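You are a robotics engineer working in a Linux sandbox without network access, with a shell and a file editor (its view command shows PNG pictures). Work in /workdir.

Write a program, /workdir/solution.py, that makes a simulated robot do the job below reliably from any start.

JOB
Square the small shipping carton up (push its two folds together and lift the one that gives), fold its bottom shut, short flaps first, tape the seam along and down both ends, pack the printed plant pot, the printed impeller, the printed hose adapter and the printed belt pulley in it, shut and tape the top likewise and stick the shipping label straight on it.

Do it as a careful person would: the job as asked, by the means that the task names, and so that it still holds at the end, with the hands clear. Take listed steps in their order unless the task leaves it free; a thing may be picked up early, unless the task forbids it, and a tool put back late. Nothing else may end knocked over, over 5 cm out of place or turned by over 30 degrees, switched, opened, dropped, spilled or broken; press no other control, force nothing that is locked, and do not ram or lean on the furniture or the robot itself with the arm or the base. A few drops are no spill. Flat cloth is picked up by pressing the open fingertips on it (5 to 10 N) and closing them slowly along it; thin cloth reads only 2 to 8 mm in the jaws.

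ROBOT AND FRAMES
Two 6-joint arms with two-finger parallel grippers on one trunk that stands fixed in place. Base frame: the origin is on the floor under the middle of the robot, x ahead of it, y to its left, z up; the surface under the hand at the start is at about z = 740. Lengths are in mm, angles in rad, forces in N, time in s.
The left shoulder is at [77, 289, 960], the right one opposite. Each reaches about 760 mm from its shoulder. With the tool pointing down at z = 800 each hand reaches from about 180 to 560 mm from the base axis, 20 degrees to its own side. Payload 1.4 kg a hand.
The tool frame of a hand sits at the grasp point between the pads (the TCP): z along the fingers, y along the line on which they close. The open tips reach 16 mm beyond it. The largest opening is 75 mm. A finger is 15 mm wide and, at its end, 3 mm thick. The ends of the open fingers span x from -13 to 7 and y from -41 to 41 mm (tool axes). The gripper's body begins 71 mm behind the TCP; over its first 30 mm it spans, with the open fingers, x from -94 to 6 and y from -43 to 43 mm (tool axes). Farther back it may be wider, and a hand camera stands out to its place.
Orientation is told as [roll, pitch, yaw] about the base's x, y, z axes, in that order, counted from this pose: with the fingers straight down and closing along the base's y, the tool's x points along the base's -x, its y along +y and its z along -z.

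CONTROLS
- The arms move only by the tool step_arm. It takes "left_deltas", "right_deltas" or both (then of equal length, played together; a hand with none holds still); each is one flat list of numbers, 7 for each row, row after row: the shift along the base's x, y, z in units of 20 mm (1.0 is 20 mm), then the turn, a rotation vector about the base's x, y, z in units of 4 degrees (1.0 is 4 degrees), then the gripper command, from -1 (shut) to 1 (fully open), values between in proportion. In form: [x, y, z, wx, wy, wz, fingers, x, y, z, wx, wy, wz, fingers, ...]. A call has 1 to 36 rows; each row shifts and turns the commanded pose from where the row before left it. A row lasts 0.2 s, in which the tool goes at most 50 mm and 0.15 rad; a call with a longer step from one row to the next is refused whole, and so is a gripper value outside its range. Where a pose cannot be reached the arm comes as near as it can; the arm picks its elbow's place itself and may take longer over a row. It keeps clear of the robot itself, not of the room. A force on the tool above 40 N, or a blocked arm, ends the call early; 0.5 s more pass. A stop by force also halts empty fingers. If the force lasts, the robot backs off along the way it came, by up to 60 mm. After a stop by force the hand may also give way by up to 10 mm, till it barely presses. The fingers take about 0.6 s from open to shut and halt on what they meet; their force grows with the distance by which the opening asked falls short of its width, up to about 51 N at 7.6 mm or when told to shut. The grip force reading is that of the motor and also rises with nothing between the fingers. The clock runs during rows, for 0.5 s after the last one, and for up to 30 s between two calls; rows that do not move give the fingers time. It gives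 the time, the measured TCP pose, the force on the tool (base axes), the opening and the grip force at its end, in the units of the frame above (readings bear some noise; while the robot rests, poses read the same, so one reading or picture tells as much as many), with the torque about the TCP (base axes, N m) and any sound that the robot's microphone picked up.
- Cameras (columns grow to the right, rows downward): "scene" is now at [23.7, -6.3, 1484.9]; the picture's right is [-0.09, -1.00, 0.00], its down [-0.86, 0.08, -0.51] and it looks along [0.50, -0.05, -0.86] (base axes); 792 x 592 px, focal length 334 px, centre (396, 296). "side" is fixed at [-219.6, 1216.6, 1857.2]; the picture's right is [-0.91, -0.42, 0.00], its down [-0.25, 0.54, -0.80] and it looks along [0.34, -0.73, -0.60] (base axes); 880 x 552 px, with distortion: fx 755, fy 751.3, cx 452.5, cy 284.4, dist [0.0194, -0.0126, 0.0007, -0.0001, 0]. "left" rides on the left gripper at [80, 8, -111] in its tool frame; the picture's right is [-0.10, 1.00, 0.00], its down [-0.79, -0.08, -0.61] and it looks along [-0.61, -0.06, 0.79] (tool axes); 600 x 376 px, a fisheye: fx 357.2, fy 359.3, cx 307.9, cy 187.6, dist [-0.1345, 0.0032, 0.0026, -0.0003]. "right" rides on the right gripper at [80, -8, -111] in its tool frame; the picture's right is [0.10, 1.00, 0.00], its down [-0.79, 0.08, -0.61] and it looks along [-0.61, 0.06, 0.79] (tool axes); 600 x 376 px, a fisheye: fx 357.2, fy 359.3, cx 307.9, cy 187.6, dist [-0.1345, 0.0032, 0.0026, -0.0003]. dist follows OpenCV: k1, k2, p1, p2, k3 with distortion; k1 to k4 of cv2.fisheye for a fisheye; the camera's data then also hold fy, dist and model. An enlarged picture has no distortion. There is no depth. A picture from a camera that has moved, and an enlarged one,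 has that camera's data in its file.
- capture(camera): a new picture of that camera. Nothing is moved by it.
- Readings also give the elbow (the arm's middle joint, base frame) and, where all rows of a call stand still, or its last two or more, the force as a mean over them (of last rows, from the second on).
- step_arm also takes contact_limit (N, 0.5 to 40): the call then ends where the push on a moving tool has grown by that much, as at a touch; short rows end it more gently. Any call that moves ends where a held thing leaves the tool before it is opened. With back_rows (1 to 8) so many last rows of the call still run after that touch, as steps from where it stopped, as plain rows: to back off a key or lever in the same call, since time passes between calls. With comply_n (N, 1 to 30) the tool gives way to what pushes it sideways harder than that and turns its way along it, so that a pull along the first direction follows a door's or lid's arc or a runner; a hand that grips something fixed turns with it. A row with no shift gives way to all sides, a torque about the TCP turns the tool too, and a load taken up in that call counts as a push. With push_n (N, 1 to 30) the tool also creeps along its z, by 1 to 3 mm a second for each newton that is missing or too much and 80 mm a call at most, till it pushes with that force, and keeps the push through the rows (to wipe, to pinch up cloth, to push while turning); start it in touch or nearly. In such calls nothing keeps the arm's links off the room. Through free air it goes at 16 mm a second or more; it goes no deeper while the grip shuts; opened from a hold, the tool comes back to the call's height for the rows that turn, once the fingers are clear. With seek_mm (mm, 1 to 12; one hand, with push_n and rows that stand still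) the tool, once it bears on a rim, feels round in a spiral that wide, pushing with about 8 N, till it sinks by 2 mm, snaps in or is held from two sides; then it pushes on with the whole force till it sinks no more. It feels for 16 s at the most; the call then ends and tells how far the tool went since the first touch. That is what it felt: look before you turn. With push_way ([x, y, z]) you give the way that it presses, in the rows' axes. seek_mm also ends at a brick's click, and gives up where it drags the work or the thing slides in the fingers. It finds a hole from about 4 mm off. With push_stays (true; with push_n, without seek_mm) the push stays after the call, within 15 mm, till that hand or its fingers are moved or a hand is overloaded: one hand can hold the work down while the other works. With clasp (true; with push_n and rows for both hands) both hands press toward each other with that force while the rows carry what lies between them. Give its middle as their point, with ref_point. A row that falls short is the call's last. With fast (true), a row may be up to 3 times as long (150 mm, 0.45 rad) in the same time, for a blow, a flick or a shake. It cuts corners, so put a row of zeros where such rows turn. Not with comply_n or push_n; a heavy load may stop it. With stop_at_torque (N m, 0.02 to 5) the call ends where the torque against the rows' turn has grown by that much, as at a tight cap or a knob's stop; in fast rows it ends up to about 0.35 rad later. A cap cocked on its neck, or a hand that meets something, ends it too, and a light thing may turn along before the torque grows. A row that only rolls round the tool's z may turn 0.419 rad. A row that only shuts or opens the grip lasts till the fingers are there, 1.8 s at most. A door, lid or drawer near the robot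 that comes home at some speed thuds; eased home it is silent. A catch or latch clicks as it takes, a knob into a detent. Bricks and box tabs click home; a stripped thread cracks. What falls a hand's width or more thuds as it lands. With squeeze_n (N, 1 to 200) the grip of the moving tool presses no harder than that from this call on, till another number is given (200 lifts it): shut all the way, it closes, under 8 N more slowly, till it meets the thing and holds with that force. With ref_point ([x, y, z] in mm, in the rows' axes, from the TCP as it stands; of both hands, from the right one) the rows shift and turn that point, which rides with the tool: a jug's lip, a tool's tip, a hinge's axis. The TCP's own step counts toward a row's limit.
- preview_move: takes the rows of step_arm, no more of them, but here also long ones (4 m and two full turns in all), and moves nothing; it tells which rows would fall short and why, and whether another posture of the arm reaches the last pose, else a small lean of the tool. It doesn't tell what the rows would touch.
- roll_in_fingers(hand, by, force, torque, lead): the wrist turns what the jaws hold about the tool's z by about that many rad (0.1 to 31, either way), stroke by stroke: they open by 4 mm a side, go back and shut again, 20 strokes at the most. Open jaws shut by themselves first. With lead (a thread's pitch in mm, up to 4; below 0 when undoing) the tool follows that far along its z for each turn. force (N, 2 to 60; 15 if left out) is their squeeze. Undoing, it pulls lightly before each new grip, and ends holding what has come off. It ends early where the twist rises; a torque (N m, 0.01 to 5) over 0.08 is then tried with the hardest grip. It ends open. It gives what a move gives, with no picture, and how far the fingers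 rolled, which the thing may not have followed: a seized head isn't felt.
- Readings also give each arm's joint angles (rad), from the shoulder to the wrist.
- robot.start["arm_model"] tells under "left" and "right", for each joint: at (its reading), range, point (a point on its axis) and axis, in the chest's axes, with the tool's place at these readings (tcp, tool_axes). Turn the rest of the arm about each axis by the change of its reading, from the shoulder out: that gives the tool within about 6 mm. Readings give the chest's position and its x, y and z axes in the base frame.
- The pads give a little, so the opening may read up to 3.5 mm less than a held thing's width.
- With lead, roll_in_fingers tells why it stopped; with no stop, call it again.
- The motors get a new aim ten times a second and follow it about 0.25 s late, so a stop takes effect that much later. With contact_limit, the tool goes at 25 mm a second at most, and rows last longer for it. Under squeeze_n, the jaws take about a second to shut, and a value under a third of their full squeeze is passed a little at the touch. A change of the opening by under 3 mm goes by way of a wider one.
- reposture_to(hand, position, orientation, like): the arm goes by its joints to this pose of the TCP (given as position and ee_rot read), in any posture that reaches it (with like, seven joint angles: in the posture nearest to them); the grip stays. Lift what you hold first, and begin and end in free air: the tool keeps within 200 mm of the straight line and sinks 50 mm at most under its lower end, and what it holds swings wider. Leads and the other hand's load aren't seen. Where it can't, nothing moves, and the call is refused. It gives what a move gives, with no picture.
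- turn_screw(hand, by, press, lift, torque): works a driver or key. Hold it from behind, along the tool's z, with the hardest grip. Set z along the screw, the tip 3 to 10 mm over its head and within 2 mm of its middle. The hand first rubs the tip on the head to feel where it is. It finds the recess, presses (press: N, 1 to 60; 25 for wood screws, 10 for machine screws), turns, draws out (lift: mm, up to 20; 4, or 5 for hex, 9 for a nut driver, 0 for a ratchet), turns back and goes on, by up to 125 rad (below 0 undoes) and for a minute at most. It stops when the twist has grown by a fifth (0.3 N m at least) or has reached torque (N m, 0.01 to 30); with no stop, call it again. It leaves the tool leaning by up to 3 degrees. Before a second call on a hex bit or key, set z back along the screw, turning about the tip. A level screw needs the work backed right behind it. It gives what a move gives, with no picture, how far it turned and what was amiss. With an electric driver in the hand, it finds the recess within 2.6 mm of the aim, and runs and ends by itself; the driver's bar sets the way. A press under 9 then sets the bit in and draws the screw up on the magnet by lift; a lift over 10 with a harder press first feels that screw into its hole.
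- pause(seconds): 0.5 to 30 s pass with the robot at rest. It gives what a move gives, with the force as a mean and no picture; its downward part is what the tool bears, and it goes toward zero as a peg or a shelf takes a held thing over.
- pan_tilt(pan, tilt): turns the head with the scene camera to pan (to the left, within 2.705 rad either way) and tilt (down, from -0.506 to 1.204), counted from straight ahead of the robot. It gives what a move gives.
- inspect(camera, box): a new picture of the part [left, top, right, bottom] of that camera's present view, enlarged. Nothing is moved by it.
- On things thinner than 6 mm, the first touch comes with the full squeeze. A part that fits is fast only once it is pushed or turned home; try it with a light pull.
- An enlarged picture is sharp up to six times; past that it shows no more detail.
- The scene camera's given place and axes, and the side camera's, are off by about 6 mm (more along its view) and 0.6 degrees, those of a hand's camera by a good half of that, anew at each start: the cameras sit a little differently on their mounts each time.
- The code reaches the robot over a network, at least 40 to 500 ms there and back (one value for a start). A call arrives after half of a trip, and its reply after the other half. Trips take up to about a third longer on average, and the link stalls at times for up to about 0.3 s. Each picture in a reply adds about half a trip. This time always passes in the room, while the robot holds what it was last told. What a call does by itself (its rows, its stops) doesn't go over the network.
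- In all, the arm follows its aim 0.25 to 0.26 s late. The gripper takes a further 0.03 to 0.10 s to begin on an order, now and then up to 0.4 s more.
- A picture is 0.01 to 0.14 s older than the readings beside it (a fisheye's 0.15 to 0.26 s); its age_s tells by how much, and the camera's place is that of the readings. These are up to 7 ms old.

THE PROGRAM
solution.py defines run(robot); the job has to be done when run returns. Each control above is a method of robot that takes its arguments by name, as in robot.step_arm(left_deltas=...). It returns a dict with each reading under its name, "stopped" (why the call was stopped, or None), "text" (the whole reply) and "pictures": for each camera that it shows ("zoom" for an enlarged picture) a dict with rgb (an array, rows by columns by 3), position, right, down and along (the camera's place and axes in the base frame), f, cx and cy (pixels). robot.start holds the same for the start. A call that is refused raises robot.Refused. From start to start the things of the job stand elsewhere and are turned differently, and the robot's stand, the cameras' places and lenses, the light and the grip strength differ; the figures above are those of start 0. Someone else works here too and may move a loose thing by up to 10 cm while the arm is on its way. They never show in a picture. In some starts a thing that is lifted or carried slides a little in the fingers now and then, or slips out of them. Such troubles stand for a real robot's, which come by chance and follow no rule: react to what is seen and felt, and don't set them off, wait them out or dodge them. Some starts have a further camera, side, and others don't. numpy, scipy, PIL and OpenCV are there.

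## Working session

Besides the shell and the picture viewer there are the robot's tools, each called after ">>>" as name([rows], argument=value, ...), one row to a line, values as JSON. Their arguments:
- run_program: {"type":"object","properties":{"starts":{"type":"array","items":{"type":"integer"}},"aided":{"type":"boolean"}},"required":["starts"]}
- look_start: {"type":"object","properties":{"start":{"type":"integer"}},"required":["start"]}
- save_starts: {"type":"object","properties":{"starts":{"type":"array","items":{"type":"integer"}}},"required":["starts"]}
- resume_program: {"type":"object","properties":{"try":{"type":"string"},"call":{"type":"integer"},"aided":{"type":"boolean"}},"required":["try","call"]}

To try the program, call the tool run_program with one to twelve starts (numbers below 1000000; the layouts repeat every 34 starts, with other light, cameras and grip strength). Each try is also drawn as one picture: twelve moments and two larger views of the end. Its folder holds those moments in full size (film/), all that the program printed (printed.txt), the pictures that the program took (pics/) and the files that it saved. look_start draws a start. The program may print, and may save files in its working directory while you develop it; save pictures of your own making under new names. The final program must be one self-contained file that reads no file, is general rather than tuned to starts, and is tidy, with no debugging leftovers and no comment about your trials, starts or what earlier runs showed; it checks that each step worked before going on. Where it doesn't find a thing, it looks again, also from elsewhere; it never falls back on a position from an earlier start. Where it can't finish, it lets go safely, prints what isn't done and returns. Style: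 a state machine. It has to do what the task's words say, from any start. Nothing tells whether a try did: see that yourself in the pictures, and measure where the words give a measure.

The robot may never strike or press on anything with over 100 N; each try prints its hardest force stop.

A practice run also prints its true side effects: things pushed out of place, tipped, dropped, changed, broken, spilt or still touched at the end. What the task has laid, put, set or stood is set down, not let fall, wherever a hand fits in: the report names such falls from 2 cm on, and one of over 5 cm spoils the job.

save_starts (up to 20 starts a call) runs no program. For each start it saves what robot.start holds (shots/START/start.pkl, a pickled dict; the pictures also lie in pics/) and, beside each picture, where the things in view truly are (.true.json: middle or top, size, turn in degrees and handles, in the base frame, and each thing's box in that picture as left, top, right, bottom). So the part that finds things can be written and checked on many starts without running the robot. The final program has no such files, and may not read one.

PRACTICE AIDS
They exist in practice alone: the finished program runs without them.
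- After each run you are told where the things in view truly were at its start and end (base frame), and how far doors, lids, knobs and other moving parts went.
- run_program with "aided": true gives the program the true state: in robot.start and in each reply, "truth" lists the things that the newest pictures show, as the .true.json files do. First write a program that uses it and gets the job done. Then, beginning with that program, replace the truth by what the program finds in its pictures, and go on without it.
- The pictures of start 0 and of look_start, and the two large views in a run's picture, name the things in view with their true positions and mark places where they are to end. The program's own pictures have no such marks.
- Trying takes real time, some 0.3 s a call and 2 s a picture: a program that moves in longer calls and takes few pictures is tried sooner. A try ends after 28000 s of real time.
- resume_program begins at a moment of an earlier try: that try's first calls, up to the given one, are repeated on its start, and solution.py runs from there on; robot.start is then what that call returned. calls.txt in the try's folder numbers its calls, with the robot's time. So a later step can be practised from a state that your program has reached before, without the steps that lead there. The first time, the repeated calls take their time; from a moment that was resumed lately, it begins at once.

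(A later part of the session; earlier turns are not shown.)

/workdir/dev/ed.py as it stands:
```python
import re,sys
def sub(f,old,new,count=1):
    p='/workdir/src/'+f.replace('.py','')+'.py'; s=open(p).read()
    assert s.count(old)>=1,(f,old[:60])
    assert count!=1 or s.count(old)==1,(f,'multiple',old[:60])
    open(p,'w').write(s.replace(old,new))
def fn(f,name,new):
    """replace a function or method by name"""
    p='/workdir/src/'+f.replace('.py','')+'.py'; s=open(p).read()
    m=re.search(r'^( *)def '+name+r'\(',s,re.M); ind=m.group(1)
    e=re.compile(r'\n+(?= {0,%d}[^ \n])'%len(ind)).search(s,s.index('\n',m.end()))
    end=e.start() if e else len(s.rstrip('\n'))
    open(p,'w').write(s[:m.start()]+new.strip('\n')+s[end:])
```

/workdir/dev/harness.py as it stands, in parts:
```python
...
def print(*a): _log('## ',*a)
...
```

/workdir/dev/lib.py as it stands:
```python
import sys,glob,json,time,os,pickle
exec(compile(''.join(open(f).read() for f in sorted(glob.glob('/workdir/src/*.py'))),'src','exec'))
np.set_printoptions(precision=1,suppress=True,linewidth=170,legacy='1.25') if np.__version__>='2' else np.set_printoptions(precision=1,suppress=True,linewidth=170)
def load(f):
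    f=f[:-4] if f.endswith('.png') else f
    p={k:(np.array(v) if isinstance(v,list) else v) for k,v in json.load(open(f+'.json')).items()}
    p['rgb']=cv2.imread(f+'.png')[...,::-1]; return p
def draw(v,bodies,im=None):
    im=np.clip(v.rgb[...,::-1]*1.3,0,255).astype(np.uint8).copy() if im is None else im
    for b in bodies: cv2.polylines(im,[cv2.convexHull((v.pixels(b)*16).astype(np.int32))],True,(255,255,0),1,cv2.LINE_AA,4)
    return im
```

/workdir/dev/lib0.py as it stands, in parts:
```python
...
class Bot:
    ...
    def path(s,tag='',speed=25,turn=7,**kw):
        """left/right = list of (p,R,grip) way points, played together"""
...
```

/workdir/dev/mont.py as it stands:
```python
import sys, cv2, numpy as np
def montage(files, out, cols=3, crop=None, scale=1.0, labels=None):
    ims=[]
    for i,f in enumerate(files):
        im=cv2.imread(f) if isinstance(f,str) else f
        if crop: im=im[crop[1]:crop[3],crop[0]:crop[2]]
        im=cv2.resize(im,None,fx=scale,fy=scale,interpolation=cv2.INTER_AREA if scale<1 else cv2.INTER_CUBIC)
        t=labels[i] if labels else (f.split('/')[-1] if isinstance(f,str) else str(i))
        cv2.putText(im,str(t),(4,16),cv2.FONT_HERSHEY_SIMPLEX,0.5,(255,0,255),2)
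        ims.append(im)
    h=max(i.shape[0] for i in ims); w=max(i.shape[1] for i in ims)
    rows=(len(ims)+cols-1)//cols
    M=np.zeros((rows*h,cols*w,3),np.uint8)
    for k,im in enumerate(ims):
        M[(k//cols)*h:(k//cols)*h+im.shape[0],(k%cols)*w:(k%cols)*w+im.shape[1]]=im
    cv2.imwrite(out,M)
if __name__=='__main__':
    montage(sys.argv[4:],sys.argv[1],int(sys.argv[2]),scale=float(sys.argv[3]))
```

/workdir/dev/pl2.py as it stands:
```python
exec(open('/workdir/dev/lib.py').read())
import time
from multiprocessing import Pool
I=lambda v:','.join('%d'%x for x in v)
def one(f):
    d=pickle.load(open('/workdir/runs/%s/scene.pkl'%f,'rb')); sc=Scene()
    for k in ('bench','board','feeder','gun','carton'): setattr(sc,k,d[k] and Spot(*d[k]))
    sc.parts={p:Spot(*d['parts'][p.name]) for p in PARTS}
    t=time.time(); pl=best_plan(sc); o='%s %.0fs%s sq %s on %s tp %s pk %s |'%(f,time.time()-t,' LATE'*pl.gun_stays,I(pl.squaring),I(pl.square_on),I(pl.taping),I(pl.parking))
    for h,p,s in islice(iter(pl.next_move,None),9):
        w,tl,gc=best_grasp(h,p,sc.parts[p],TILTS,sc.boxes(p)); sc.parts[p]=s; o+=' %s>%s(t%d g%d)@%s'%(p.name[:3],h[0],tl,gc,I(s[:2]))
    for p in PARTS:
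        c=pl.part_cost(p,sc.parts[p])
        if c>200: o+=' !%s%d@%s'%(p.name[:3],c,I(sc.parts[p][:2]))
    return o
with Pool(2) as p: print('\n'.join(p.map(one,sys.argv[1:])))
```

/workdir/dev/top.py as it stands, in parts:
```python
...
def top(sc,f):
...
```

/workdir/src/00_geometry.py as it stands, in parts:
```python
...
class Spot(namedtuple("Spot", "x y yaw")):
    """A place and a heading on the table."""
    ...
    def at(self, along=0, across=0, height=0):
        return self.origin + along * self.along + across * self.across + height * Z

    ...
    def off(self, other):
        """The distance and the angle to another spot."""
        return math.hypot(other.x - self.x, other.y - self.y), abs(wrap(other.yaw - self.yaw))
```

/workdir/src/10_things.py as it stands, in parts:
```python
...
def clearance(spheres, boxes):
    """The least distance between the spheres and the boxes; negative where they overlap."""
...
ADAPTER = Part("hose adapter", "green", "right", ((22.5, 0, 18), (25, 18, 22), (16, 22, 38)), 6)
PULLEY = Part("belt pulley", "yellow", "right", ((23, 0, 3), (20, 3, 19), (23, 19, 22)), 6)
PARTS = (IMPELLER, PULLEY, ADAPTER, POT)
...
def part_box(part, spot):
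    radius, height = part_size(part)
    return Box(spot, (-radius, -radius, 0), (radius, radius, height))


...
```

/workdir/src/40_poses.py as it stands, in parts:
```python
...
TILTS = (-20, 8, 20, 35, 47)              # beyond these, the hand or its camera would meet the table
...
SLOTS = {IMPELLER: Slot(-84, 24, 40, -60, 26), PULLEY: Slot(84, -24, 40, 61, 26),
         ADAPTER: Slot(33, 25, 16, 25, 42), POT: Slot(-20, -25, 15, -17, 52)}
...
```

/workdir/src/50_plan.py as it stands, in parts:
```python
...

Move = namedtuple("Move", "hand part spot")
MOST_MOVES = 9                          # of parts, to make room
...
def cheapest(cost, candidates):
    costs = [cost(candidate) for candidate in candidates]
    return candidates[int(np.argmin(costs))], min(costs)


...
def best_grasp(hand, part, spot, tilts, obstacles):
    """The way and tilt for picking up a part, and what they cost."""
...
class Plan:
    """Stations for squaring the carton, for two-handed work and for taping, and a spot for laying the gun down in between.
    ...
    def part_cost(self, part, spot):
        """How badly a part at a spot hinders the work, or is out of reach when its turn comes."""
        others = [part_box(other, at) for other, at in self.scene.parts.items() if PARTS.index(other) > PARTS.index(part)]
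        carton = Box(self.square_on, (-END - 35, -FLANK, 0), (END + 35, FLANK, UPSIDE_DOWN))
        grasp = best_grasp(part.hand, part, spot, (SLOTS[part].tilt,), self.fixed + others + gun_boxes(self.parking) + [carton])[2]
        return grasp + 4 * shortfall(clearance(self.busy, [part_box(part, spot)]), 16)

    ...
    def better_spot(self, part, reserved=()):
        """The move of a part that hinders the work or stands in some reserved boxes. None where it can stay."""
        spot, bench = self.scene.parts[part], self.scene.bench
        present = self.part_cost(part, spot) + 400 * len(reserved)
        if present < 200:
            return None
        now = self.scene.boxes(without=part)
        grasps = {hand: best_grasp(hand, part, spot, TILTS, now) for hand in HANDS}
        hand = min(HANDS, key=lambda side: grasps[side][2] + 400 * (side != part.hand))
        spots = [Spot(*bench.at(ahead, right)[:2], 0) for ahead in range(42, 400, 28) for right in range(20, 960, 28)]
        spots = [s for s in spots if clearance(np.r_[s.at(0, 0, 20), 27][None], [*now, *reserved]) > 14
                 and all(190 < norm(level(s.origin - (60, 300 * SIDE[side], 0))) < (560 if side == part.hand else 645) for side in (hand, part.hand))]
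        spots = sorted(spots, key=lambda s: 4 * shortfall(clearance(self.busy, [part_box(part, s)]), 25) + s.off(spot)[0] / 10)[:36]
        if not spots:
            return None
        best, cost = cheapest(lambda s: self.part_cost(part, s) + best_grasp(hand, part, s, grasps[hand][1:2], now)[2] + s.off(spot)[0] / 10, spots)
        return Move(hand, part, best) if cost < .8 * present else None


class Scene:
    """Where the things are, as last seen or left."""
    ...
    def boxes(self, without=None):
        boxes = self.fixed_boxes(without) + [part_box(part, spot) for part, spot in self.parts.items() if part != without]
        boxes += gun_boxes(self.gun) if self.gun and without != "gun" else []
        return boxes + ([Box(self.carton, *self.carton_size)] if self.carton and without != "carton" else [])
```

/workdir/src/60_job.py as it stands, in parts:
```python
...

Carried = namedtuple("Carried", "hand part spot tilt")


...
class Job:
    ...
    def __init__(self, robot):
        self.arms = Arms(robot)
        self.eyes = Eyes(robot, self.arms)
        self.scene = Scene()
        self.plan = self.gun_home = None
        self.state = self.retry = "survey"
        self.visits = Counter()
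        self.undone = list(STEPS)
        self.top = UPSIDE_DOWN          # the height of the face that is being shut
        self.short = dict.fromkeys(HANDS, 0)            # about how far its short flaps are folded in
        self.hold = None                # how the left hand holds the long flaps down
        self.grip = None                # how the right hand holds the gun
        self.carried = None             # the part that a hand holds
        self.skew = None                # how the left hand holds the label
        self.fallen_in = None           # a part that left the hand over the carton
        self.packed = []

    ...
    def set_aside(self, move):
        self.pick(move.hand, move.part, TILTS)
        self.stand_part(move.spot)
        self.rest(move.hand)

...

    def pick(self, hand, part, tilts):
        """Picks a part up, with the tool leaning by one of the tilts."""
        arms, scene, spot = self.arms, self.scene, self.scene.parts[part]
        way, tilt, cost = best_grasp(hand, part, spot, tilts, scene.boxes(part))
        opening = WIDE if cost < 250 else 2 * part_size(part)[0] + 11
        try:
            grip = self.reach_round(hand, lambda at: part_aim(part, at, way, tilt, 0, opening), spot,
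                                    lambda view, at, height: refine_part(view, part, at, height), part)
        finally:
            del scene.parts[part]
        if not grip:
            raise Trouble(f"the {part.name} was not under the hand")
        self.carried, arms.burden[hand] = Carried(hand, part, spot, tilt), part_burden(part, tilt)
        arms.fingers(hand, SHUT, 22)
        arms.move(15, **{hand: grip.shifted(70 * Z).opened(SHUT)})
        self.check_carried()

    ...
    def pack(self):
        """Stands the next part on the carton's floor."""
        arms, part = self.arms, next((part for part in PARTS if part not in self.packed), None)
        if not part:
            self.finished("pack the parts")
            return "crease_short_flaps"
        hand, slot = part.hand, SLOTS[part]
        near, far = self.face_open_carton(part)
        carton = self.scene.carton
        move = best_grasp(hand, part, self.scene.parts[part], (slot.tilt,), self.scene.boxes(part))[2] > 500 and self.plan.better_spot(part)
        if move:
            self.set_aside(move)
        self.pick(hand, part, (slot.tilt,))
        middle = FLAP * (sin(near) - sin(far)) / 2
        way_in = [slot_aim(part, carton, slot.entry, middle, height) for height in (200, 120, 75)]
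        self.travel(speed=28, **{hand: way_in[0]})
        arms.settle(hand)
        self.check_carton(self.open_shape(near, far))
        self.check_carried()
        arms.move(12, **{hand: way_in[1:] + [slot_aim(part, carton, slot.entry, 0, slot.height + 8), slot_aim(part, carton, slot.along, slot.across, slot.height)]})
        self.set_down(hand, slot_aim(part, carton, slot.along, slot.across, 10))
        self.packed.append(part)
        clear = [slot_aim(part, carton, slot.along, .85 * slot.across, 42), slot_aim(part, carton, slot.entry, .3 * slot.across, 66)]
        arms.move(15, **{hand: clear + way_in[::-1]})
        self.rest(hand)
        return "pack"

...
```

```bash
cd /workdir && cat > /tmp/t.py <<'E'
exec(open('/workdir/dev/lib.py').read())
d=pickle.load(open('/workdir/runs/119_start12/scene.pkl','rb')); sc=Scene()
for k in ('bench','board','feeder','gun','carton'): setattr(sc,k,d[k] and Spot(*d[k]))
sc.parts={p:Spot(*d['parts'][p.name]) for p in PARTS}
pl=Plan(sc,Spot(530,-372,-107))
sc.parts[ADAPTER]=Spot(389,-227,0)
sp=sc.parts.pop(PULLEY); w=pl.better_spot(ADAPTER); print(w and w.spot); sc.parts[PULLEY]=sp
print(pl.better_spot(PULLEY,[part_box(ADAPTER,w.spot)]))
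now=sc.boxes(PULLEY); print(best_grasp('right',PULLEY,sp,TILTS,now))
for x in (388,416):
  for y in (-396,-424,-452):
    s=Spot(x,y,0); print(x,y,pl.part_cost(PULLEY,s),best_grasp('right',PULLEY,s,(8,),now)[2],clearance(np.r_[s.at(0,0,20),27][None],[part_box(ADAPTER,w.spot)]))
E
python3 /tmp/t.py
```

```text
Spot(x=389.6234878140096, y=-339.5328233915529, yaw=0)
None
(array([0.9, 0.3, 0. ]), 8, 2.25)
388 -396 8.65 186.33662416838692 4.467176608447119
388 -424 25.595808228072983 911.2286670527435 32.46717660844712
388 -452 295.63608015979787 2054.895036465181 60.46717660844712
416 -396 8.65 97.15518221006813 4.497269556350144
416 -424 141.63235619605416 706.2255660693194 32.48310583332397
416 -452 1488.4641168778235 1668.8159253885112 60.47800734842707
```

```bash
cd /workdir && cat > /tmp/e.py <<'E'
import sys; sys.path.insert(0,'/workdir/dev')
from ed import *
sub('50_plan','"hand part spot")','"hand part spot tilt")')
sub('50_plan','''        best, cost = cheapest(lambda s: self.part_cost(part, s) + best_grasp(hand, part, s, grasps[hand][1:2], now)[2] + s.off(spot)[0] / 10, spots)
        return Move(hand, part, best) if cost < .8 * present else None
''','''        later = {s: self.part_cost(part, s) + s.off(spot)[0] / 10 for s in spots}
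        picking = {tilt: best_grasp(hand, part, spot, (tilt,), now)[2] - grasps[hand][2] for tilt in (grasps[hand][1], SLOTS[part].tilt)}
        move, cost = cheapest(lambda move: picking[move.tilt] + best_grasp(hand, part, move.spot, (move.tilt,), now)[2] + later[move.spot],
                              [Move(hand, part, s, tilt) for s in sorted(spots, key=later.get)[:16] for tilt in picking])
        return move if cost < .8 * present else None
''')
sub('60_job','self.pick(move.hand, move.part, TILTS)','self.pick(move.hand, move.part, move.tilt)')
sub('60_job','self.pick(hand, part, (slot.tilt,))','self.pick(hand, part, slot.tilt)')
sub('60_job','''    def pick(self, hand, part, tilts):
        """Picks a part up, with the tool leaning by one of the tilts."""''','''    def pick(self, hand, part, tilt):
        """Picks a part up. Where room is tight, the fingers open only a little wider than it."""''')
sub('60_job','way, tilt, cost = best_grasp(hand, part, spot, tilts, scene.boxes(part))','way, _, cost = best_grasp(hand, part, spot, (tilt,), scene.boxes(part))')
sub('60_job','''Carried = namedtuple("Carried", "hand part spot tilt")
''','')
sub('60_job','Carried(hand, part, spot, tilt)','Move(hand, part, spot, tilt)')
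sub('60_job','# the part that a hand holds','# the part that a hand holds, with the move that would put it back')
E
python3 /tmp/e.py; sed -n 5,14p src/60_job.py; ./mk none; sed -i 's/for h,p,s in islice/for h,p,s,tl in islice/; s/best_grasp(h,p,sc.parts\[p\],TILTS/best_grasp(h,p,sc.parts[p],(tl,)/' dev/pl2.py;  python3 dev/pl2.py 119_start12 122_start47 122_start35 122_start51; sed -n 14,22p dev/top.py
```

```text
MOST_VISITS = {"make_room": MOST_MOVES + 1, "align": 10, "stand_up": 10, "turn_over": 10, "pack": 14, "recover": 16}          # 5 for any other state

CLASP = 5.5                             # the force with which the hands hold the carton between them
LEAST_LABEL = .05                       # fingers that read wider than this hold something



def together(aims_of, values):
    """Lists of aims for both hands, one for each value."""
    return {hand: [aims_of(hand, value) for value in values] for hand in HANDS}
14:41:52
119_start12 21s sq 484,60,90 on 438,-20,90 tp 476,-60,139 pk 530,-372,-107 | hos>r(t8 g14)@389,-227 bel>r(t40 g6)@389,-423 hos>r(t8 g5)@417,-339
122_start47 24s sq 462,-70,90 on 408,20,90 tp 446,-80,139 pk 518,-507,-107 | imp>r(t47 g281)@479,182 imp>l(t8 g214)@339,294 hos>r(t8 g5)@339,-377 pla>l(t15 g1)@507,322
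122_start35 26s sq 484,-110,90 on 416,-50,90 tp 446,-80,139 pk 248,-393,-100 | imp>l(t-20 g464)@519,394 bel>r(t8 g0)@406,-445 hos>r(t8 g0)@490,-473
122_start51 23s sq 454,30,90 on 408,0,90 tp 446,-80,139 pk 509,-405,-108 | imp>l(t47 g367)@508,338 hos>r(t8 g0)@340,-305 pla>l(t8 g0)@368,338
    for b in gun_boxes(pl.parking): box(b,(0,0,255))
    for b in gun_boxes(sc.gun): box(b,(255,0,255))
    for p in PARTS:
        cv2.circle(im,px(sc.parts[p]),25,(150,150,150),1); h,s=pl.better_spot(p)
        if s: sc.parts[p]=s
    for p in PARTS:
        cv2.circle(im,px(sc.parts[p]),25,(255,0,0),2); cv2.putText(im,'%s %d/%d'%(p.name[:3],pl.part_cost(p,sc.parts[p]),clearance(pl.busy,[part_box(p,sc.parts[p])])),px(sc.parts[p]),0,.5,(255,0,0),1)
    cv2.imwrite(f,im); return pl
if __name__=='__main__': top(scene_of(sys.argv[1]),'/workdir/view/a.png')
```

```bash
cd /workdir && python3 - <<'E'
s=open('/workdir/src/60_job.py').read().replace('hold something\n\n\n\ndef','hold something\n\n\ndef'); open('/workdir/src/60_job.py','w').write(s)
s=open('/workdir/dev/top.py').read().replace('''        cv2.circle(im,px(sc.parts[p]),25,(150,150,150),1); h,s=pl.better_spot(p)
        if s: sc.parts[p]=s
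''','''        cv2.circle(im,px(sc.parts[p]),25,(150,150,150),1)
    for m in islice(iter(pl.next_move,None),9): sc.parts[m.part]=m.spot
'''); open('/workdir/dev/top.py','w').write(s)
E
./lf 122 start62 "== return_gun" | grep -v let_go | head -50 | cut -c1-170; ./lf 122 start60 "== return_gun" | grep -B6 -A3 '##' | head -30| cut -c1-220; cat dev/ct.sh; for r in 34 36 49 50 51 56 60 61 62; do ls runs/122_start$r/pics/*zoom.png | tail -1; done > /tmp/l; python3 dev/mont.py view/a.png 3 .62 $(cat /tmp/l)
```

```text
=== /workdir/runs/122_start62
== recover call 511
== recover call 519
== fetch_label call 527
   > find_label #528 544,268,-99 | 544,268,815 y-9.0 t0
#529 1182s fetch_labe:872 tra |l 542,249,855 e1,0,2 F-5,5,4
#533 1189s fetch_labe:874 fet |l 534,195,835 e1,0,2 F-5,6,3
#534 1190s fetch_labe:877 fet |l 522,196,824 e1,1,-1 F3,-4,-1 w36.0
#535 1192s fetch_labe:879 fet |l 544,218,818 e1,-2,4 F0,-1,2 w36.0
#536 1193s fetch_labe:880 fin |l 543,220,823 e1,0,8 F0,-1,1 w0.3
#537 1199s fetch_labe:888 fet |l 529,137,897 e-1,1,-2 F-5,10,-1 w0.3
#538 1200s fetch_labe:890 fet |l 528,138,935 e-1,2,-9 F-1,2,-2 w0.3
== stick_label call 538
   > fit_carton #539 435,-124,140 [] q0.99 | C 483,-64,792 y-40.0 t90
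#541 1212s stick_labe:903 tra |l 354,-87,932 e0,0,-1 F1,-2,-2 w0.3
   > fit_carton #542 435,-125,140 [] q0.97 | C 483,-64,792 y-40.0 t90
   > refine_label #543 [ 395.4 -107.1  139.2] from [ 393.1 -111.7  140. ] | 402,-106,897 y-130.0 t25 C 483,-64,792 y-40.0 t90
#544 1216s stick_labe:911 sti |l 380,-118,943 e-2,0,-5 F-3,4,-2 w0.3
#545 1221s stick_labe:912 sti |l 383,-122,876 e1,-4,9 F-3,3,4 w0.3
   > refine_label #546 [ 424.9 -134.8  138.8] from [ 423.5 -138.3  140. ] | 430,-138,856 y-130.0 t1 C 486,-68,792 y-40.0 t90
#547 1225s stick_labe:916 tra |r 455,-161,889 e1,-1,1 F6,-1,1
#550 1231s smooth:950 smo |r 455,-162,850 e1,-2,-1 F0,-1,7
#551 1232s stick_labe:918 fin |l 382,-122,875 e1,-4,8 F-1,0,2 w8.4
#552 1239s stick_labe:919 sti |l 344,-85,948 e0,1,-3 F-3,2,-2 w8.4
#553 1243s stick_labe:920 tra |l 393,299,1218 e0,-1,-2 F-1,-2,-4 w8.4
#554 1246s stick_labe:921 sti |r 452,-160,883 e-2,-1,-4 F-2,-1,-4
== smooth_label call 554
#555 1250s smooth_lab:930 tra |r 395,-299,1221 e1,1,1 F0,2,-1
   > fit_carton #556 437,-128,140 [] q0.78 | C 486,-67,792 y-40.0 t90
   > fit_carton #556 437,-128,140 [] q0.78 | C 486,-67,792 y-40.0 t90
   > refine_label #557 [ 425.  -136.2  139.4] from [ 426.  -141.8  140.1] | 427,-136,846 y-130.0 t0 C 486,-67,792 y-40.0 t90
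#558 1255s smooth_lab:935 tra |r 426,-137,885 e2,-1,2 F-5,-1,-1
#559 1256s smooth_lab:937 smo |r 427,-136,881 e2,0,3 F1,0,2
#562 1262s smooth:950 smo |r 425,-138,851 e0,-2,0 F0,0,7
#563 1264s smooth_lab:939 smo |r 425,-136,884 e0,0,-3 F0,0,-2
#564 1266s smooth_lab:937 smo |r 395,-112,878 e-1,0,0 F8,2,0
#567 1271s smooth:950 smo |r 397,-112,852 e1,-1,0 F4,1,7
#568 1273s smooth_lab:939 smo |r 396,-111,886 e0,0,-1 F-1,-1,-2
#569 1277s smooth_lab:940 tra |r 396,-299,1218 e2,1,-2 F0,1,0
   > refine_label #570 [ 424.1 -135.8  139.6] from [ 426.  -141.8  140.1] | 427,-136,846 y-130.0 t0 C 486,-67,792 y-40.0 t90
##  The job is done.
== end done
#584 1165s smooth_lab:939 smo |r 456,-83,883 e-1,0,-5 F0,-1,-2
#585 1166s smooth_lab:937 smo |r 430,-57,875 e1,-1,-3 F4,0,0
#588 1171s smooth:950 smo |r 430,-57,853 e1,-1,-1 F-2,-2,6
#589 1173s smooth_lab:939 smo |r 427,-59,885 e-2,-2,-3 F-4,-2,-2
#590 1177s smooth_lab:940 tra |r 394,-299,1222 e0,1,2 F0,1,-4
   > refine_label #591 [457.2 -82.6 136.4] from [464.5 -83.4 136.8] | 461,-83,845 y-133.0 t0 C 528,-12,792 y-43.0 t90
##  The job is done.
== end done
#!/bin/bash
# ct.sh run : montage of the close-ups after each taping
cd /workdir; F=""
for r in "$@"; do for d in runs/${r}*; do for c in $(grep -A0 '^== \(check_tape\|refold_long\)' $d/log.txt | awk '{print $4}'); do f=$(python3 dev/pic.py $(basename $d) $((c+1))); [ -n "$f" ] && F="$F $f" && echo -n "$(basename $d):$c "; done; done; done
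python3 dev/mont.py view/a.png ${C:-4} ${S:-0.5} $F
```

View /workdir/view/a.png

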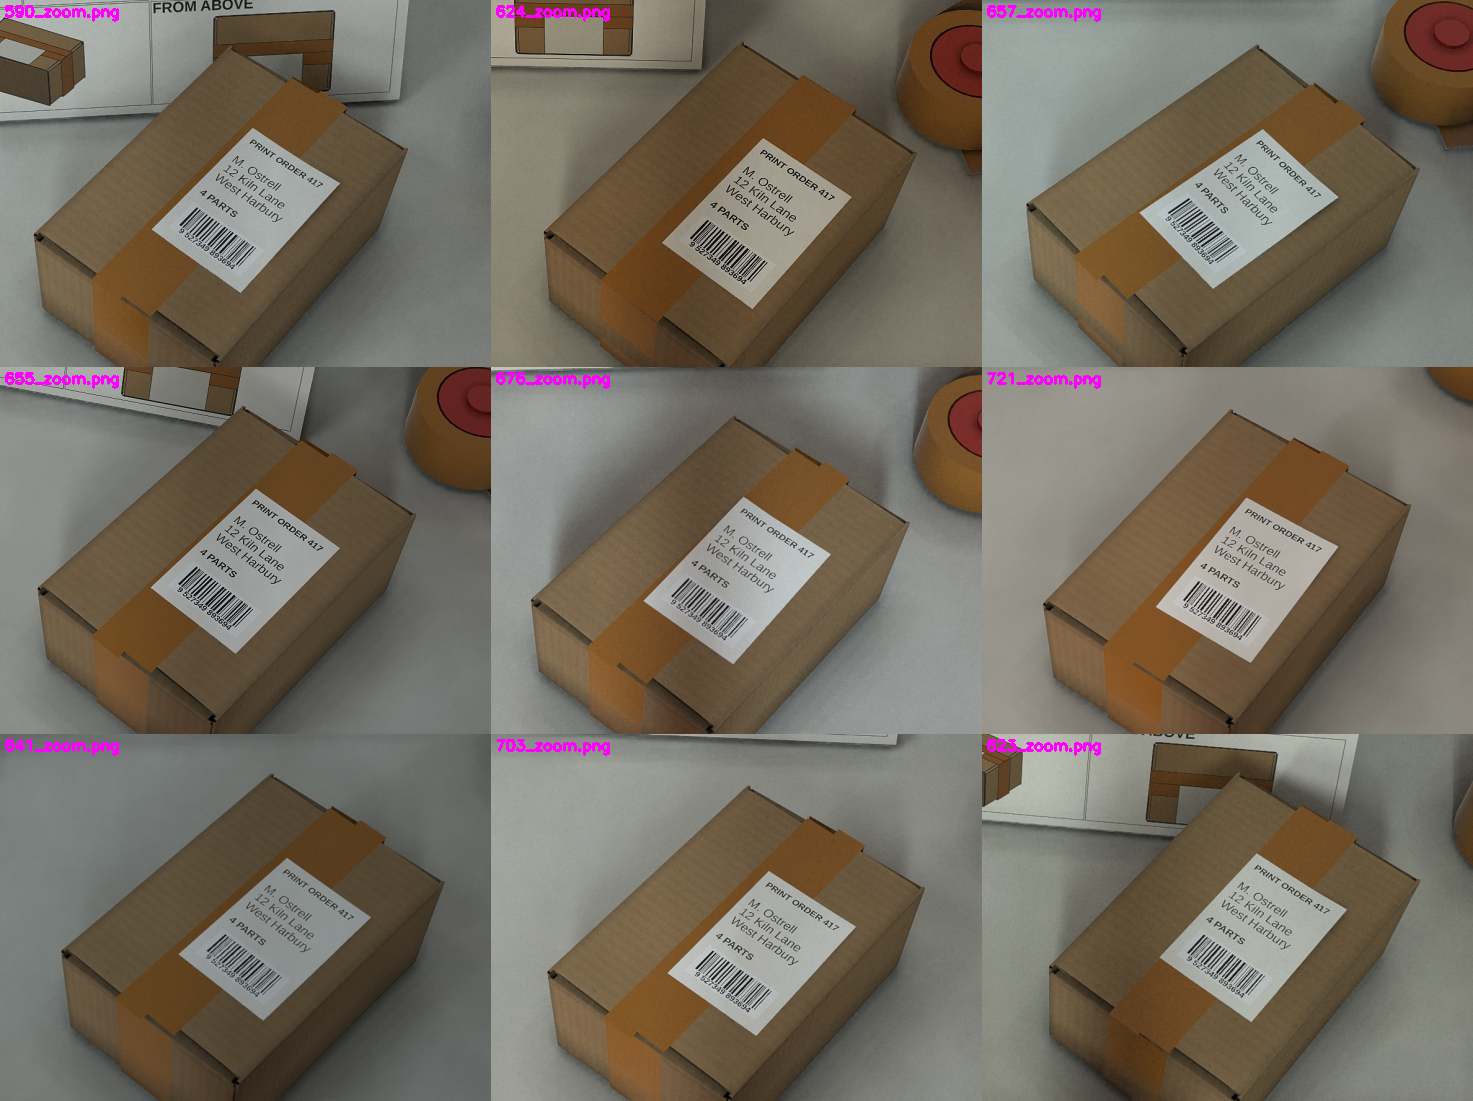

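```bash
cd /workdir && grep -n -A75 -m1 '^== return_gun' runs/122_start62/log.txt | grep -v 'let_go\|resync\|tou ' | cut -c1-170 | head -48; grep -B5 -A3 '##  return_gun' runs/122_start60/log.txt | cut -c1-220; grep -B4 '##  fold_long' runs/122_start60/log.txt runs/122_start51/log.txt | cut -c1-260; grep '^plan' runs/122_start62/log.txt; grep -m3 'find_gun' runs/122_start62/log.txt
```

```text
526:== return_gun call 485
527-   > find_gun #486 383,-495,-130 | None
528-   > find_gun #487 384,-494,-130 | None
529-#488 1118s reach_roun:247 tra |r 424,-423,817 e1,-1,2 F3,-1,0 w59.8
530-   > refine_gun #490 381,-500,-132 from 384,-494,-130 | 386,-493,769 y-129.0 t0
531-#491 1122s reach_roun:260 rea |r 422,-427,767 e1,-2,1 F6,-2,-1 w59.8
536-#496 1128s reach_roun:262 rea |r 416,-424,750 e-5,1,-6 F6,-3,-4 w59.8
537-   > refine_gun #498 380,-499,-131 from 381,-500,-132 | 386,-493,769 y-129.0 t0
538-#499 1131s reach_roun:270 rea |r 417,-426,750 e-3,2,-3 F-2,1,0 w59.8
539-#500 1132s reach_roun:271 set |r 422,-429,754 e1,0,-2 F7,-2,-3 w59.8
540-#501 1133s take_gun:329 fin |r 422,-430,754 e0,-1,-2 F-3,1,0 w22.0
541-#502 1136s take_gun:334 tak |r 419,-428,826 e0,0,-3 F1,0,-6 w21.7
542-#503 1144s lay_gun:338 tra |r 459,-428,823 e4,-1,4 F-11,4,-4 w21.7
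543-#504 1146s lay_gun:339 lay |r 467,-429,774 e13,-1,10 F-11,3,0 w21.7
544-#505 1148s lay_gun:340 lay |r 477,-433,765 e23,-5,16 F0,0,1 w21.7
545-#506 1150s lay_gun:342 lay |r 476,-434,756 e21,-6,8 F-3,1,1 w21.7
546-#507 1151s lay_gun:347 fin |r 458,-428,750 e3,0,2 F-5,1,1 w55.8
547-#508 1153s lay_gun:348 lay |r 453,-428,824 e-2,0,-5 F-3,1,-1 w55.8
548-#509 1156s carry_gun:313 tra |r 395,-300,1217 e1,0,-3 F0,-2,2 w55.8
549-== return_gun call 509
550-   > find_gun #510 549,-402,6 | None
551-   > find_gun #511 530,-108,-147 | None
552-##  return_gun: the right hand cannot reach [588. -50. 831.]
553-== recover call 511
559-== return_gun call 517
560-   > find_gun #518 550,-401,6 | None
561-   > find_gun #519 529,-108,-146 | None
562-##  return_gun: the right hand cannot reach [586. -49. 831.]
563-== recover call 519
569-== return_gun call 525
570-   > find_gun #526 550,-401,6 | None
571-   > find_gun #527 552,-404,6 | None
572-== fetch_label call 527
573-   > find_label #528 544,268,-99 | 544,268,815 y-9.0 t0
574-#529 1182s fetch_labe:872 tra |l 542,249,855 e1,0,2 F-5,5,4 w0.0
578-#533 1189s fetch_labe:874 fet |l 534,195,835 e1,0,2 F-5,6,3 w0.0
579-#534 1190s fetch_labe:877 fet |l 522,196,824 e1,1,-1 F3,-4,-1 w36.0
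580-#535 1192s fetch_labe:879 fet |l 544,218,818 e1,-2,4 F0,-1,2 w36.0
581-#536 1193s fetch_labe:880 fin |l 543,220,823 e1,0,8 F0,-1,1 w0.3
582-#537 1199s fetch_labe:888 fet |l 529,137,897 e-1,1,-2 F-5,10,-1 w0.3
583-#538 1200s fetch_labe:890 fet |l 528,138,935 e-1,2,-9 F-1,2,-2 w0.3
584-== stick_label call 538
585-   > fit_carton #539 435,-124,140 [] q0.99 | C 483,-64,792 y-40.0 t90 in 434,-123,748 bt=90 fb=90 ft=90 lb=89 lt=94 lw=89 rt=92
586-#541 1212s stick_labe:903 tra |l 354,-87,932 e0,0,-1 F1,-2,-2 w0.3
587-   > fit_carton #542 435,-125,140 [] q0.97 | C 483,-64,792 y-40.0 t90 in 434,-123,748 bb=90 bt=90 bw=91 fb=90 ft=90 lb=89 lt=94 lw=89 rt=92
588-   > refine_label #543 [ 395.4 -107.1  139.2] from [ 393.1 -111.7  140. ] | 402,-106,897 y-130.0 t25 C 483,-64,792 y-40.0 t90 in 434,-123,748 bb=90 bt=90 bw=91 fb=90 
589-#544 1216s stick_labe:911 sti |l 380,-118,943 e-2,0,-5 F-3,4,-2 w0.3
590-#545 1221s stick_labe:912 sti |l 383,-122,876 e1,-4,9 F-3,3,4 w0.3
#524 1050s lay_gun:344 fin |r 616,-392,765 e16,-4,14 F-1,0,2 w21.8
#525 1052s lay_gun:345 lay |r 615,-391,764 e15,-3,13 F6,-2,3 w22.1
#526 1053s lay_gun:346 lay |r 615,-390,765 e15,-2,14 F7,-2,1 w22.1
   ! right hand out of reach, approached as far as the arm can: row 1 (row 1: the arm can't take that pose from this posture; short by 0.0 mm and 0.07 rad)
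#527 1055s lay_gun:347 fin |r 615,-391,766 e0,0,0 F0,0,-1 w56.0
##  return_gun: the move ended early: a pose was out of reach
== recover call 527
#529 1058s draw_back:122 dra |r 593,-388,799 e-16,2,-19 F0,0,-1 w56.0
#530 1060s let_go:103 tra |l 392,298,1219 e-2,-2,-1 F-1,-2,-2 w0.0
runs/122_start60/log.txt-#155 310s fold_long_:628 fol |l 441,11,929 e-4,12,1 F-5,4,10 w2.6
runs/122_start60/log.txt-#157 317s fold_long_:631 fol |l 453,19,950 e-1,12,3 F-1,-3,2 w2.6
runs/122_start60/log.txt-   ! left hand out of reach, approached as far as the arm can: row 1 (row 1: the arm can't take that pose from this posture; short by 0.0 mm and 0.07 rad)
runs/122_start60/log.txt-#158 318s fold_long_:632 fin |l 452,19,950 e0,0,0 F0,0,0 w21.8
runs/122_start60/log.txt:##  fold_long_flaps: the move ended early: a pose was out of reach
--
runs/122_start51/log.txt-#177 367s fold_long_:628 fol |l 408,-22,935 e-3,3,8 F-5,3,11 w2.8
runs/122_start51/log.txt-#179 375s fold_long_:631 fol |l 419,-12,955 e1,4,8 F-3,3,2 w2.8
runs/122_start51/log.txt-   ! left hand out of reach, approached as far as the arm can: row 1 (row 1: the arm can't take that pose from this posture; short by 0.0 mm and 0.052 rad)
runs/122_start51/log.txt-#180 376s fold_long_:632 fin |l 419,-12,956 e0,0,0 F-1,0,0 w21.6
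runs/122_start51/log.txt:##  fold_long_flaps: the move ended early: a pose was out of reach
plan 446,0,90 424,-30,90 416,-120,139 383,-495,-130 bench 249,392,0 board 600,-29,-4 mount [-2.5 -4.1  1.9 -0.4 -0.3 -0.1]
   > find_gun #6 532,-402,5 | None
   > find_gun #7 533,-403,6 | None
   > find_gun #33 532,-401,6 | None
```

```bash
cd /workdir && sed -n '110,404p' src/20_vision.py
```

```text
            values = minimize(lambda v: -self.score(v), values, method="Nelder-Mead",
                              options=dict(initial_simplex=simplex, xatol=.2, fatol=2, maxfev=70 * len(values))).x
        return values

    def quality(self, values):
        """The share of the model's visible silhouette that has the right colour; 0 where little of it shows."""
        masks = [self.view.silhouette(bodies) > 0 for bodies in self.model(values)]
        votes = np.concatenate([evidence[mask] for evidence, mask in zip(self.evidences, masks)])
        return float((votes > 0).sum() / max(np.count_nonzero(votes), .35 * len(votes), 1))

    def spill(self, values):
        """The share of a rim round the silhouette that has the model's colour too."""
        mask = self.view.silhouette(self.model(values)[0])
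        width = max(3, int(.2 * math.sqrt(mask.sum())))
        rim = cv2.dilate(mask, np.ones((2 * width + 1,) * 2, np.uint8)) > cv2.dilate(mask, np.ones((3, 3), np.uint8))
        return float((self.evidences[0][rim] > 0).mean()) if rim.any() else 1.0


def find_mount(pictures):
    """The head camera's error, from where the edges of the robot's own dark plate show."""
    rim = [(PLATE_FRONT, PLATE_SIDE, PLATE_TOP), (PLATE_FRONT, -PLATE_SIDE, PLATE_TOP),
           (PLATE_BACK, -PLATE_SIDE, PLATE_TOP), (PLATE_BACK, PLATE_SIDE, PLATE_TOP)]
    points = np.vstack([np.linspace(a, b, 34)[1:-1] for a, b in zip(rim, rim[1:] + rim[:1])])
    outward = np.repeat([X, -Y, -X, Y], 32, 0)
    cameras = [{**picture, "rgb": np.zeros((1, 1, 3))} for picture in pictures]
    mount = np.zeros(6)
    for reach, noise in ((28, 4), (10, 1.5), (5, .8)):
        edges = []
        for picture in pictures:
            view = View(picture, mount)
            lines = points[:, None] + np.arange(-reach - 4, reach + 4.1, .5)[:, None] * outward[:, None]
            red = cv2.GaussianBlur(view.sample(view.rgb[..., 0], lines), (9, 1), 1.5)
            brighter = np.nan_to_num((red[:, 8:] - red[:, :-8]) / (red[:, :-8] + 25)) > .3
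            good = np.isfinite(red).all(1) & brighter.any(1)
            at = np.nan_to_num((red[:, 5:-3] - red[:, 3:-5]) * brighter).argmax(1) + 4
            edges.append((good, view.pixels(lines[np.arange(len(at)), at])[good]))

        def misfit(trial):
            gaps = [((View(camera, trial).on_level(pixels, PLATE_TOP) - points[good]) * outward[good]).sum(1)
                    for camera, (good, pixels) in zip(cameras, edges)]
            return np.concatenate(gaps + [trial / vec(4, 4, 8, .4, .4, .4)])

        mount = least_squares(misfit, mount, loss="cauchy", f_scale=noise).x
    return mount


def find_bench(view):
    """The spot where the yellow line meets the table's front edge, with x along the line."""
    grid = np.stack(np.meshgrid(np.arange(150., 1150, 2), np.arange(-700., 900, 2), [TABLE]), -1)[:, :, 0]
    yellow = (np.nan_to_num(view.sample(view.colour("yellow"), grid)) > .4).astype(np.uint8)
    lines = cv2.HoughLines(yellow, 1, math.pi / 360, 90)
    if lines is None:
        return None
    offset, angle = lines[0, 0]
    rows, columns = np.nonzero(yellow)
    on_line = np.abs(columns * math.cos(angle) + rows * math.sin(angle) - offset) < 7
    dx, dy, x, y = cv2.fitLine(grid[rows[on_line], columns[on_line], :2].astype(np.float32), cv2.DIST_HUBER, 0, .01, .01)[:, 0]
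    line = Spot(float(x), float(y), wrap(azimuth((dx, dy)), 180))
    ahead = np.arange(-700., 0, 1)
    strip = line.put(np.stack(np.meshgrid(ahead, np.arange(-750., 0, 10), [0.]), -1)[:, :, 0])
    grey = np.nan_to_num(view.sample(view.colour("grey"), strip)) > .5
    grey &= strip[..., 0] > view.on_level(view.pixels(vec(PLATE_FRONT, 0, PLATE_TOP)), TABLE)[0]
    first = [ahead[row.argmax()] for row in cv2.erode(grey.astype(np.uint8), np.ones((1, 7), np.uint8)) if row.any()]
    if len(first) < 10:
        return None
    return Spot(*line.at(np.percentile(first, 30) - 6)[:2], line.yaw)


def work_top(bench, height=0):
    """The part of the table on which the job's things stand."""
    return bench.put(corners((3, -1010, 0), (620, 75, height)))


def find_gun(view, bench):
    inside = view.silhouette([work_top(bench)]) > 0
    roll = view.evidence(view.colour("orange", "red") & inside, view.colour("black"))
    handle, roller = view.evidence(view.colour("red") & inside), view.evidence(view.colour("black", "tan"))

    def model(v):
        return [[Spot(*v).put(body + GUN_HALF * Z)] for body in (GUN_ROLL, GUN_HANDLE, GUN_ROLLER)]

    match = Match(view, model, roll, handle, roller)
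    for middle in view.blobs(view.colour("orange") & inside, TABLE + 35, 3000)[:3]:
        guesses = [(*(middle + shift * X - rot(Z, yaw) @ vec(33, 11, 0))[:2], yaw) for yaw in range(-180, 180, 8) for shift in (0, 20)]
        values = match.best(guesses, (8, 8, 4))
        if match.quality(values) > .75:
            return Spot(*values)
    return None


def refine_gun(view, gun, height=None):
    """The gun's spot as a hand's camera sees it, on a table of that height, or None where it is not about there."""
    def model(v):
        return [[Spot(*v).put(body + (GUN_HALF + (height or 0)) * Z)] for body in (GUN_ROLL, GUN_HANDLE)]

    hand = view.colour("black", "slate")
    match = Match(view, model, view.evidence(view.colour("card"), hand | view.colour("red")), view.evidence(view.colour("red"), hand))
    values = match.best([(gun.x + x, gun.y + y, gun.yaw) for x in (-12, 0, 12) for y in (-12, 0, 12)], (6, 6, 3))
    return Spot(*values) if match.quality(values) > .6 else None


def roller_place(tool, grip):
    return tool.position + tool.axes @ grip.axes.T @ (ROLLER - grip.position)


def refine_grip(view, tool, grip):
    """The grip on the gun that puts its roll, its tape and its roller's black end where they show, but keeps the roller's height."""
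    roller = roller_place(tool, grip)

    def model(v):
        turn = tool.axes @ (rot(Y, v[2]) @ rot(Z, v[3]) @ grip.axes).T
        return [[roller + (v[0], v[1], 0) + (body - ROLLER) @ turn.T for body in bodies] for bodies in ((GUN_ROLL, GUN_TAPE), (ROLLER_END,))]

    view.seen[:] = 1
    match = Match(view, model, view.evidence(view.colour("orange", "red"), view.colour("black", "slate", "brown", "pink")),
                  10 * view.evidence(view.colour("black")))
    x, y, lean, pitch = match.best([(x, y, 0, 0) for x in range(-30, 31, 6) for y in range(-25, 26, 5)], (4, 4, 3, 3))
    if match.quality((x, y, lean, pitch)) < .8:
        return grip
    turned = rot(Y, .7 * lean) @ grip.axes
    return Aim(ROLLER - turned @ tool.axes.T @ (roller + (x, y, 0) - tool.position), turned)


def part_match(view, part, mask, *hiding):
    """A part's model: its place, and optionally how high it seems to stand. What is black or of some other colours may hide it."""
    drums = [drum(0, 0, *d) for d in part.drums]
    return Match(view, lambda v: [[body + (v[0], v[1], TABLE + sum(v[2:])) for body in drums]], view.evidence(mask, view.colour("black", *hiding)))


def find_part(view, part, bench):
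    mask = view.colour(part.colour) & (view.silhouette([work_top(bench)]) > 0)
    match = part_match(view, part, mask)
    width = int(28 * view.focal[0] / (view.position[2] - TABLE)) | 1
    found = []
    for middle in view.blobs(cv2.blur(mask.astype(np.float32), (width, width)) > .6, TABLE + part_size(part)[1] / 2, 20)[:6]:
        values = match.best([middle[:2]], (6, 6))
        found.append((match.quality(values) - match.spill(values), *values))
    return Spot(*max(found)[1:], 0) if found and max(found)[0] > .6 else None


def refine_part(view, part, spot, height=None):
    """A part's spot as a hand's camera sees it, or None where it is not about there.

    How far off it is follows from its size, which tells less at a low angle, from the table's height, which may have
    been felt, and from where it was seen before.
    """
    patches = cv2.connectedComponents(view.colour(part.colour).astype(np.uint8))[1]
    match = part_match(view, part, ~np.isin(patches, (0, *patches[0])), "vivid")            # a patch at the upper edge may be the floor
    values = match.best([(spot.x + x, spot.y + y, z) for x in range(-30, 31, 15) for y in range(-30, 31, 15) for z in (-8, 8, 24)], (6, 6, 6))
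    if match.quality(values) < .85 or match.spill(values) > .15:
        return None
    ray = values + (TABLE + part_size(part)[1] / 2) * Z - view.position
    expected, doubts = (vec(spot.x, spot.y, 0), vec(25, 25, 9)) if height is None else (vec(spot.x, spot.y, height), vec(7, 7, 4))
    stretch = ray / doubts ** 2 @ (expected - values) / (ray / doubts ** 2 @ ray + (unit(ray)[2] / .02) ** 2)
    return Spot(*(values + stretch * ray)[:2], 0)


def find_board(view, bench):
    match = Match(view, lambda v: [board_pictures(Spot(*v))], view.evidence(view.colour("tan")))
    guesses = [(*bench.at(ahead, right)[:2], bench.yaw) for ahead in range(240, 540, 25) for right in range(250, 700, 25)]
    values = match.best(guesses, (15, 15, 5))
    return Spot(*values) if match.quality(values) > .6 else None


def find_flat(view, bench):
    """The flat carton; the slots between the flaps of its upper layer tell which way round it lies."""
    brown = view.colour("brown")
    match = Match(view, lambda v: [[Spot(*v).put(corners(FLAT_LOW, FLAT_HIGH))]], view.evidence(brown, view.colour("black")))
    middle_offset = (FLAT_LOW[0] + FLAT_HIGH[0]) / 2
    solid = cv2.morphologyEx(brown.astype(np.uint8), cv2.MORPH_CLOSE, np.ones((7, 7), np.uint8))
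    solid = cv2.morphologyEx(solid, cv2.MORPH_OPEN, np.ones((9, 9), np.uint8)) > 0
    for middle in view.blobs(solid & (view.silhouette([work_top(bench)]) > 0), TABLE + 10, 15000)[:2]:
        guesses = [(*(middle + shift * X - middle_offset * heading(yaw))[:2], yaw) for yaw in range(0, 180, 6) for shift in (-15, 10)]
        values = match.best(guesses, (10, 10, 4))
        if match.quality(values) > .93 and match.spill(values) < .2:
            one = Spot(*values)
            other = Spot(*one.at(2 * middle_offset)[:2], wrap(one.yaw + 180))
            slots = vec([[(FLAT_SLOT + dx, side * y, 10) for dx in range(-8, 9)] for y in range(62, 118, 5) for side in (1, -1)])
            return min(one, other, key=lambda spot: np.nanmean(view.sample(view.hsv[2], spot.put(slots)).min(1)))
    return None


def find_label(view, bench):
    """The label on its dark feeder: its middle, with x towards its free end."""
    dark = view.colour("navy", "black") & (view.silhouette([work_top(bench, 80)]) > 0) & (view.seen > 0)
    speck = np.ones((int(view.focal[0] / 220) | 1,) * 2, np.uint8)
    dark = cv2.morphologyEx(dark.astype(np.uint8), cv2.MORPH_OPEN, speck)
    patches = cv2.findContours(cv2.morphologyEx(dark, cv2.MORPH_CLOSE, speck, iterations=3), cv2.RETR_EXTERNAL, cv2.CHAIN_APPROX_SIMPLE)[0]
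    paper = cv2.morphologyEx((view.hsv[2] > .8).astype(np.uint8), cv2.MORPH_CLOSE, speck, iterations=3) > 0
    label = LABEL + vec(LABEL_AHEAD, 0, LABEL_HEIGHT)
    for hull in sorted(map(cv2.convexHull, patches), key=cv2.contourArea, reverse=True)[:4]:
        feeder = cv2.fillConvexPoly(np.zeros(view.size, np.uint8), hull, 1) > 0
        match = Match(view, lambda v: [[Spot(*v).put(FEEDER)], [Spot(*v).put(label)]], view.evidence(feeder), view.evidence(paper))
        for middle in view.blobs(feeder, TABLE + 40, 12000):
            values = match.best([(*middle[:2], yaw) for yaw in range(-180, 180, 8)], (8, 8, 5))
            if match.quality(values) > .85 and match.spill(values) < .1:
                return Spot(*Spot(*values).at(LABEL_AHEAD)[:2], wrap(values[2]))
    return None


def refine_label(view, carton, label, height=1, dip=0):
    """The label's spot, seen against the carton's top, or None where it is not about there.

    Its free end is so high over that top; from there it dips by an angle and sags further.
    """
    def model(v):
        angles = dip + (v[3] * vec(0, .4, .75, .95, 1) if dip else np.zeros(5))
        line = (LABEL_LENGTH / 2, 0, UPRIGHT + height) + np.cumsum([0 * X] + [leaning(-X, 90 - angle) for angle in angles], 0) * LABEL_LENGTH / 5
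        edges = Spot(*v[:3]).put(line[:, None] + LABEL_WIDTH / 2 * vec(Y, -Y))
        return [[np.vstack(pair) for pair in zip(edges, edges[1:])]]

    view.seen = view.silhouette([carton.put(corners((4 - END, 4 - FLANK, UPRIGHT), (END - 4, FLANK - 4, UPRIGHT)))])
    match = Match(view, model, view.evidence(view.colour("paper"), view.colour("black", "slate", "grey")))
    values = match.best([(label.x + x, label.y + y, label.yaw, 15) for x in (-20, 0, 20) for y in (-20, 0, 20)], (6, 6, 5, 8))
    return Spot(*values[:3]) if match.quality(values) > .8 else None


def fit_carton(view, guess, shape, extra=(), reach=0):
    """Fits shape(*extra) to the picture near a guess; gives its spot, the extra values and the fit's quality."""
    match = Match(view, lambda v: [[Spot(*v[:3]).put(body) for body in shape(*v[3:])]], view.evidence(view.colour("card"), view.colour("black")))
    shifts = np.arange(-reach, reach + 1, 25) if reach else (-18, 0, 18)
    guesses = [(guess.x + x, guess.y + y, guess.yaw + yaw, *extra) for x in shifts for y in shifts for yaw in ((-20, 0, 20) if reach else (0,))]
    values = match.best(guesses, (8, 8, 4) + (8,) * len(extra))
    return Spot(*values[:3]), values[3:], match.quality(values) - match.spill(values)


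def find_posture(view, guess, depth, height):
    """About where the squared carton is, and which way up, by where its dark inside or its tape shows."""
    spot, _, quality = fit_carton(view, guess, lambda: [corners((-END, -depth / 2, 0), (END, depth / 2, height))], (), 100)
    top = view.silhouette([spot.put(corners((-95, -65, height), (95, 65, height)))]) & view.seen > 0
    near = view.silhouette([spot.put(corners((-95, depth / 2, 20), (95, depth / 2, 150)))]) & view.seen > 0
    if quality < .6 or min(top.sum(), near.sum()) < 100:
        raise Trouble("the carton was not found")
    _, saturation, value = view.hsv
    shades = [np.percentile(value[face], 12) / np.percentile(value[face], 90) for face in (top, near)]
    stripes = [np.percentile(saturation[face], 88) - np.percentile(saturation[face], 25) for face in (top, near)]
    if shades[0] < .55:
        return spot, "open"
    return spot, "upside down" if stripes[0] > .11 else "backwards" if stripes[1] > .11 and shades[1] > .72 else "lying"


def taped_share(view, carton, start, end):
    """The share of the carton's middle line, between two points (along, up), on which the deeper colour of the tape shows."""
    view.colour()
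    lines = [[(along, across, up) for along, up in np.linspace(start, end, 40)] for across in (-54, 0, 54)]
    near, middle, far = np.nan_to_num(view.sample(view.hsv[1], carton.put(lines)))
    return float((middle > np.median([near, far]) + .1).mean())


class Eyes:
    """The head's camera, corrected by its mount's error, and the hands' cameras."""

    def __init__(self, robot, arms):
        self.robot, self.arms = robot, arms
        self.mount, self.white, self.camera = np.zeros(6), None, None

    def picture(self, pan, tilt):
        self.arms.note(self.robot.pan_tilt(pan=pan, tilt=tilt))
        picture = self.robot.capture(camera="scene")["pictures"]["scene"]
        self.camera = View(picture)
        return picture

    def calibrate(self):
        pictures = [self.picture(0, tilt) for tilt in (1.2, 1.05)]
        self.mount = find_mount(pictures)
        self.white = View(pictures[-1], self.mount).find_white()
        return self.view(pictures[-1])

    def view(self, picture):
        view = View(picture, self.mount, self.white)
        for hand in HANDS:
            view.hide_spheres(self.arms.spheres(hand))
        return view

    def overview(self):
        return self.view(self.robot.capture(camera="scene")["pictures"]["scene"])

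    def close_up(self, point, half):
        """An enlarged picture that reaches so many mm to either side of a point."""
        rows, columns = self.camera.size
        wide = min(half * self.camera.focal[0] / ((point - self.camera.position) @ self.camera.axes[:, 2]), columns / 2)
        reach = vec(wide, wide * rows / columns)
        middle = np.clip(self.camera.pixels(point), reach, vec(columns, rows) - reach)
        box = [int(v) for v in (*(middle - reach), *(middle + reach))]
        return self.view(self.robot.inspect(camera="scene", box=box)["pictures"]["zoom"])

    def from_hand(self, hand):
        self.arms.pause(.5)
        view = View(self.robot.inspect(camera=hand, box=[60, 38, 540, 338])["pictures"]["zoom"])
        colours = view.rgb[::4, ::4].reshape(-1, 3)
        plain = colours[(colours.min(1) > .72 * colours.max(1)) & (colours.max(1) > 70)]
        view.white = np.median(plain, 0) if len(plain) > 200 else self.white
        return view
```

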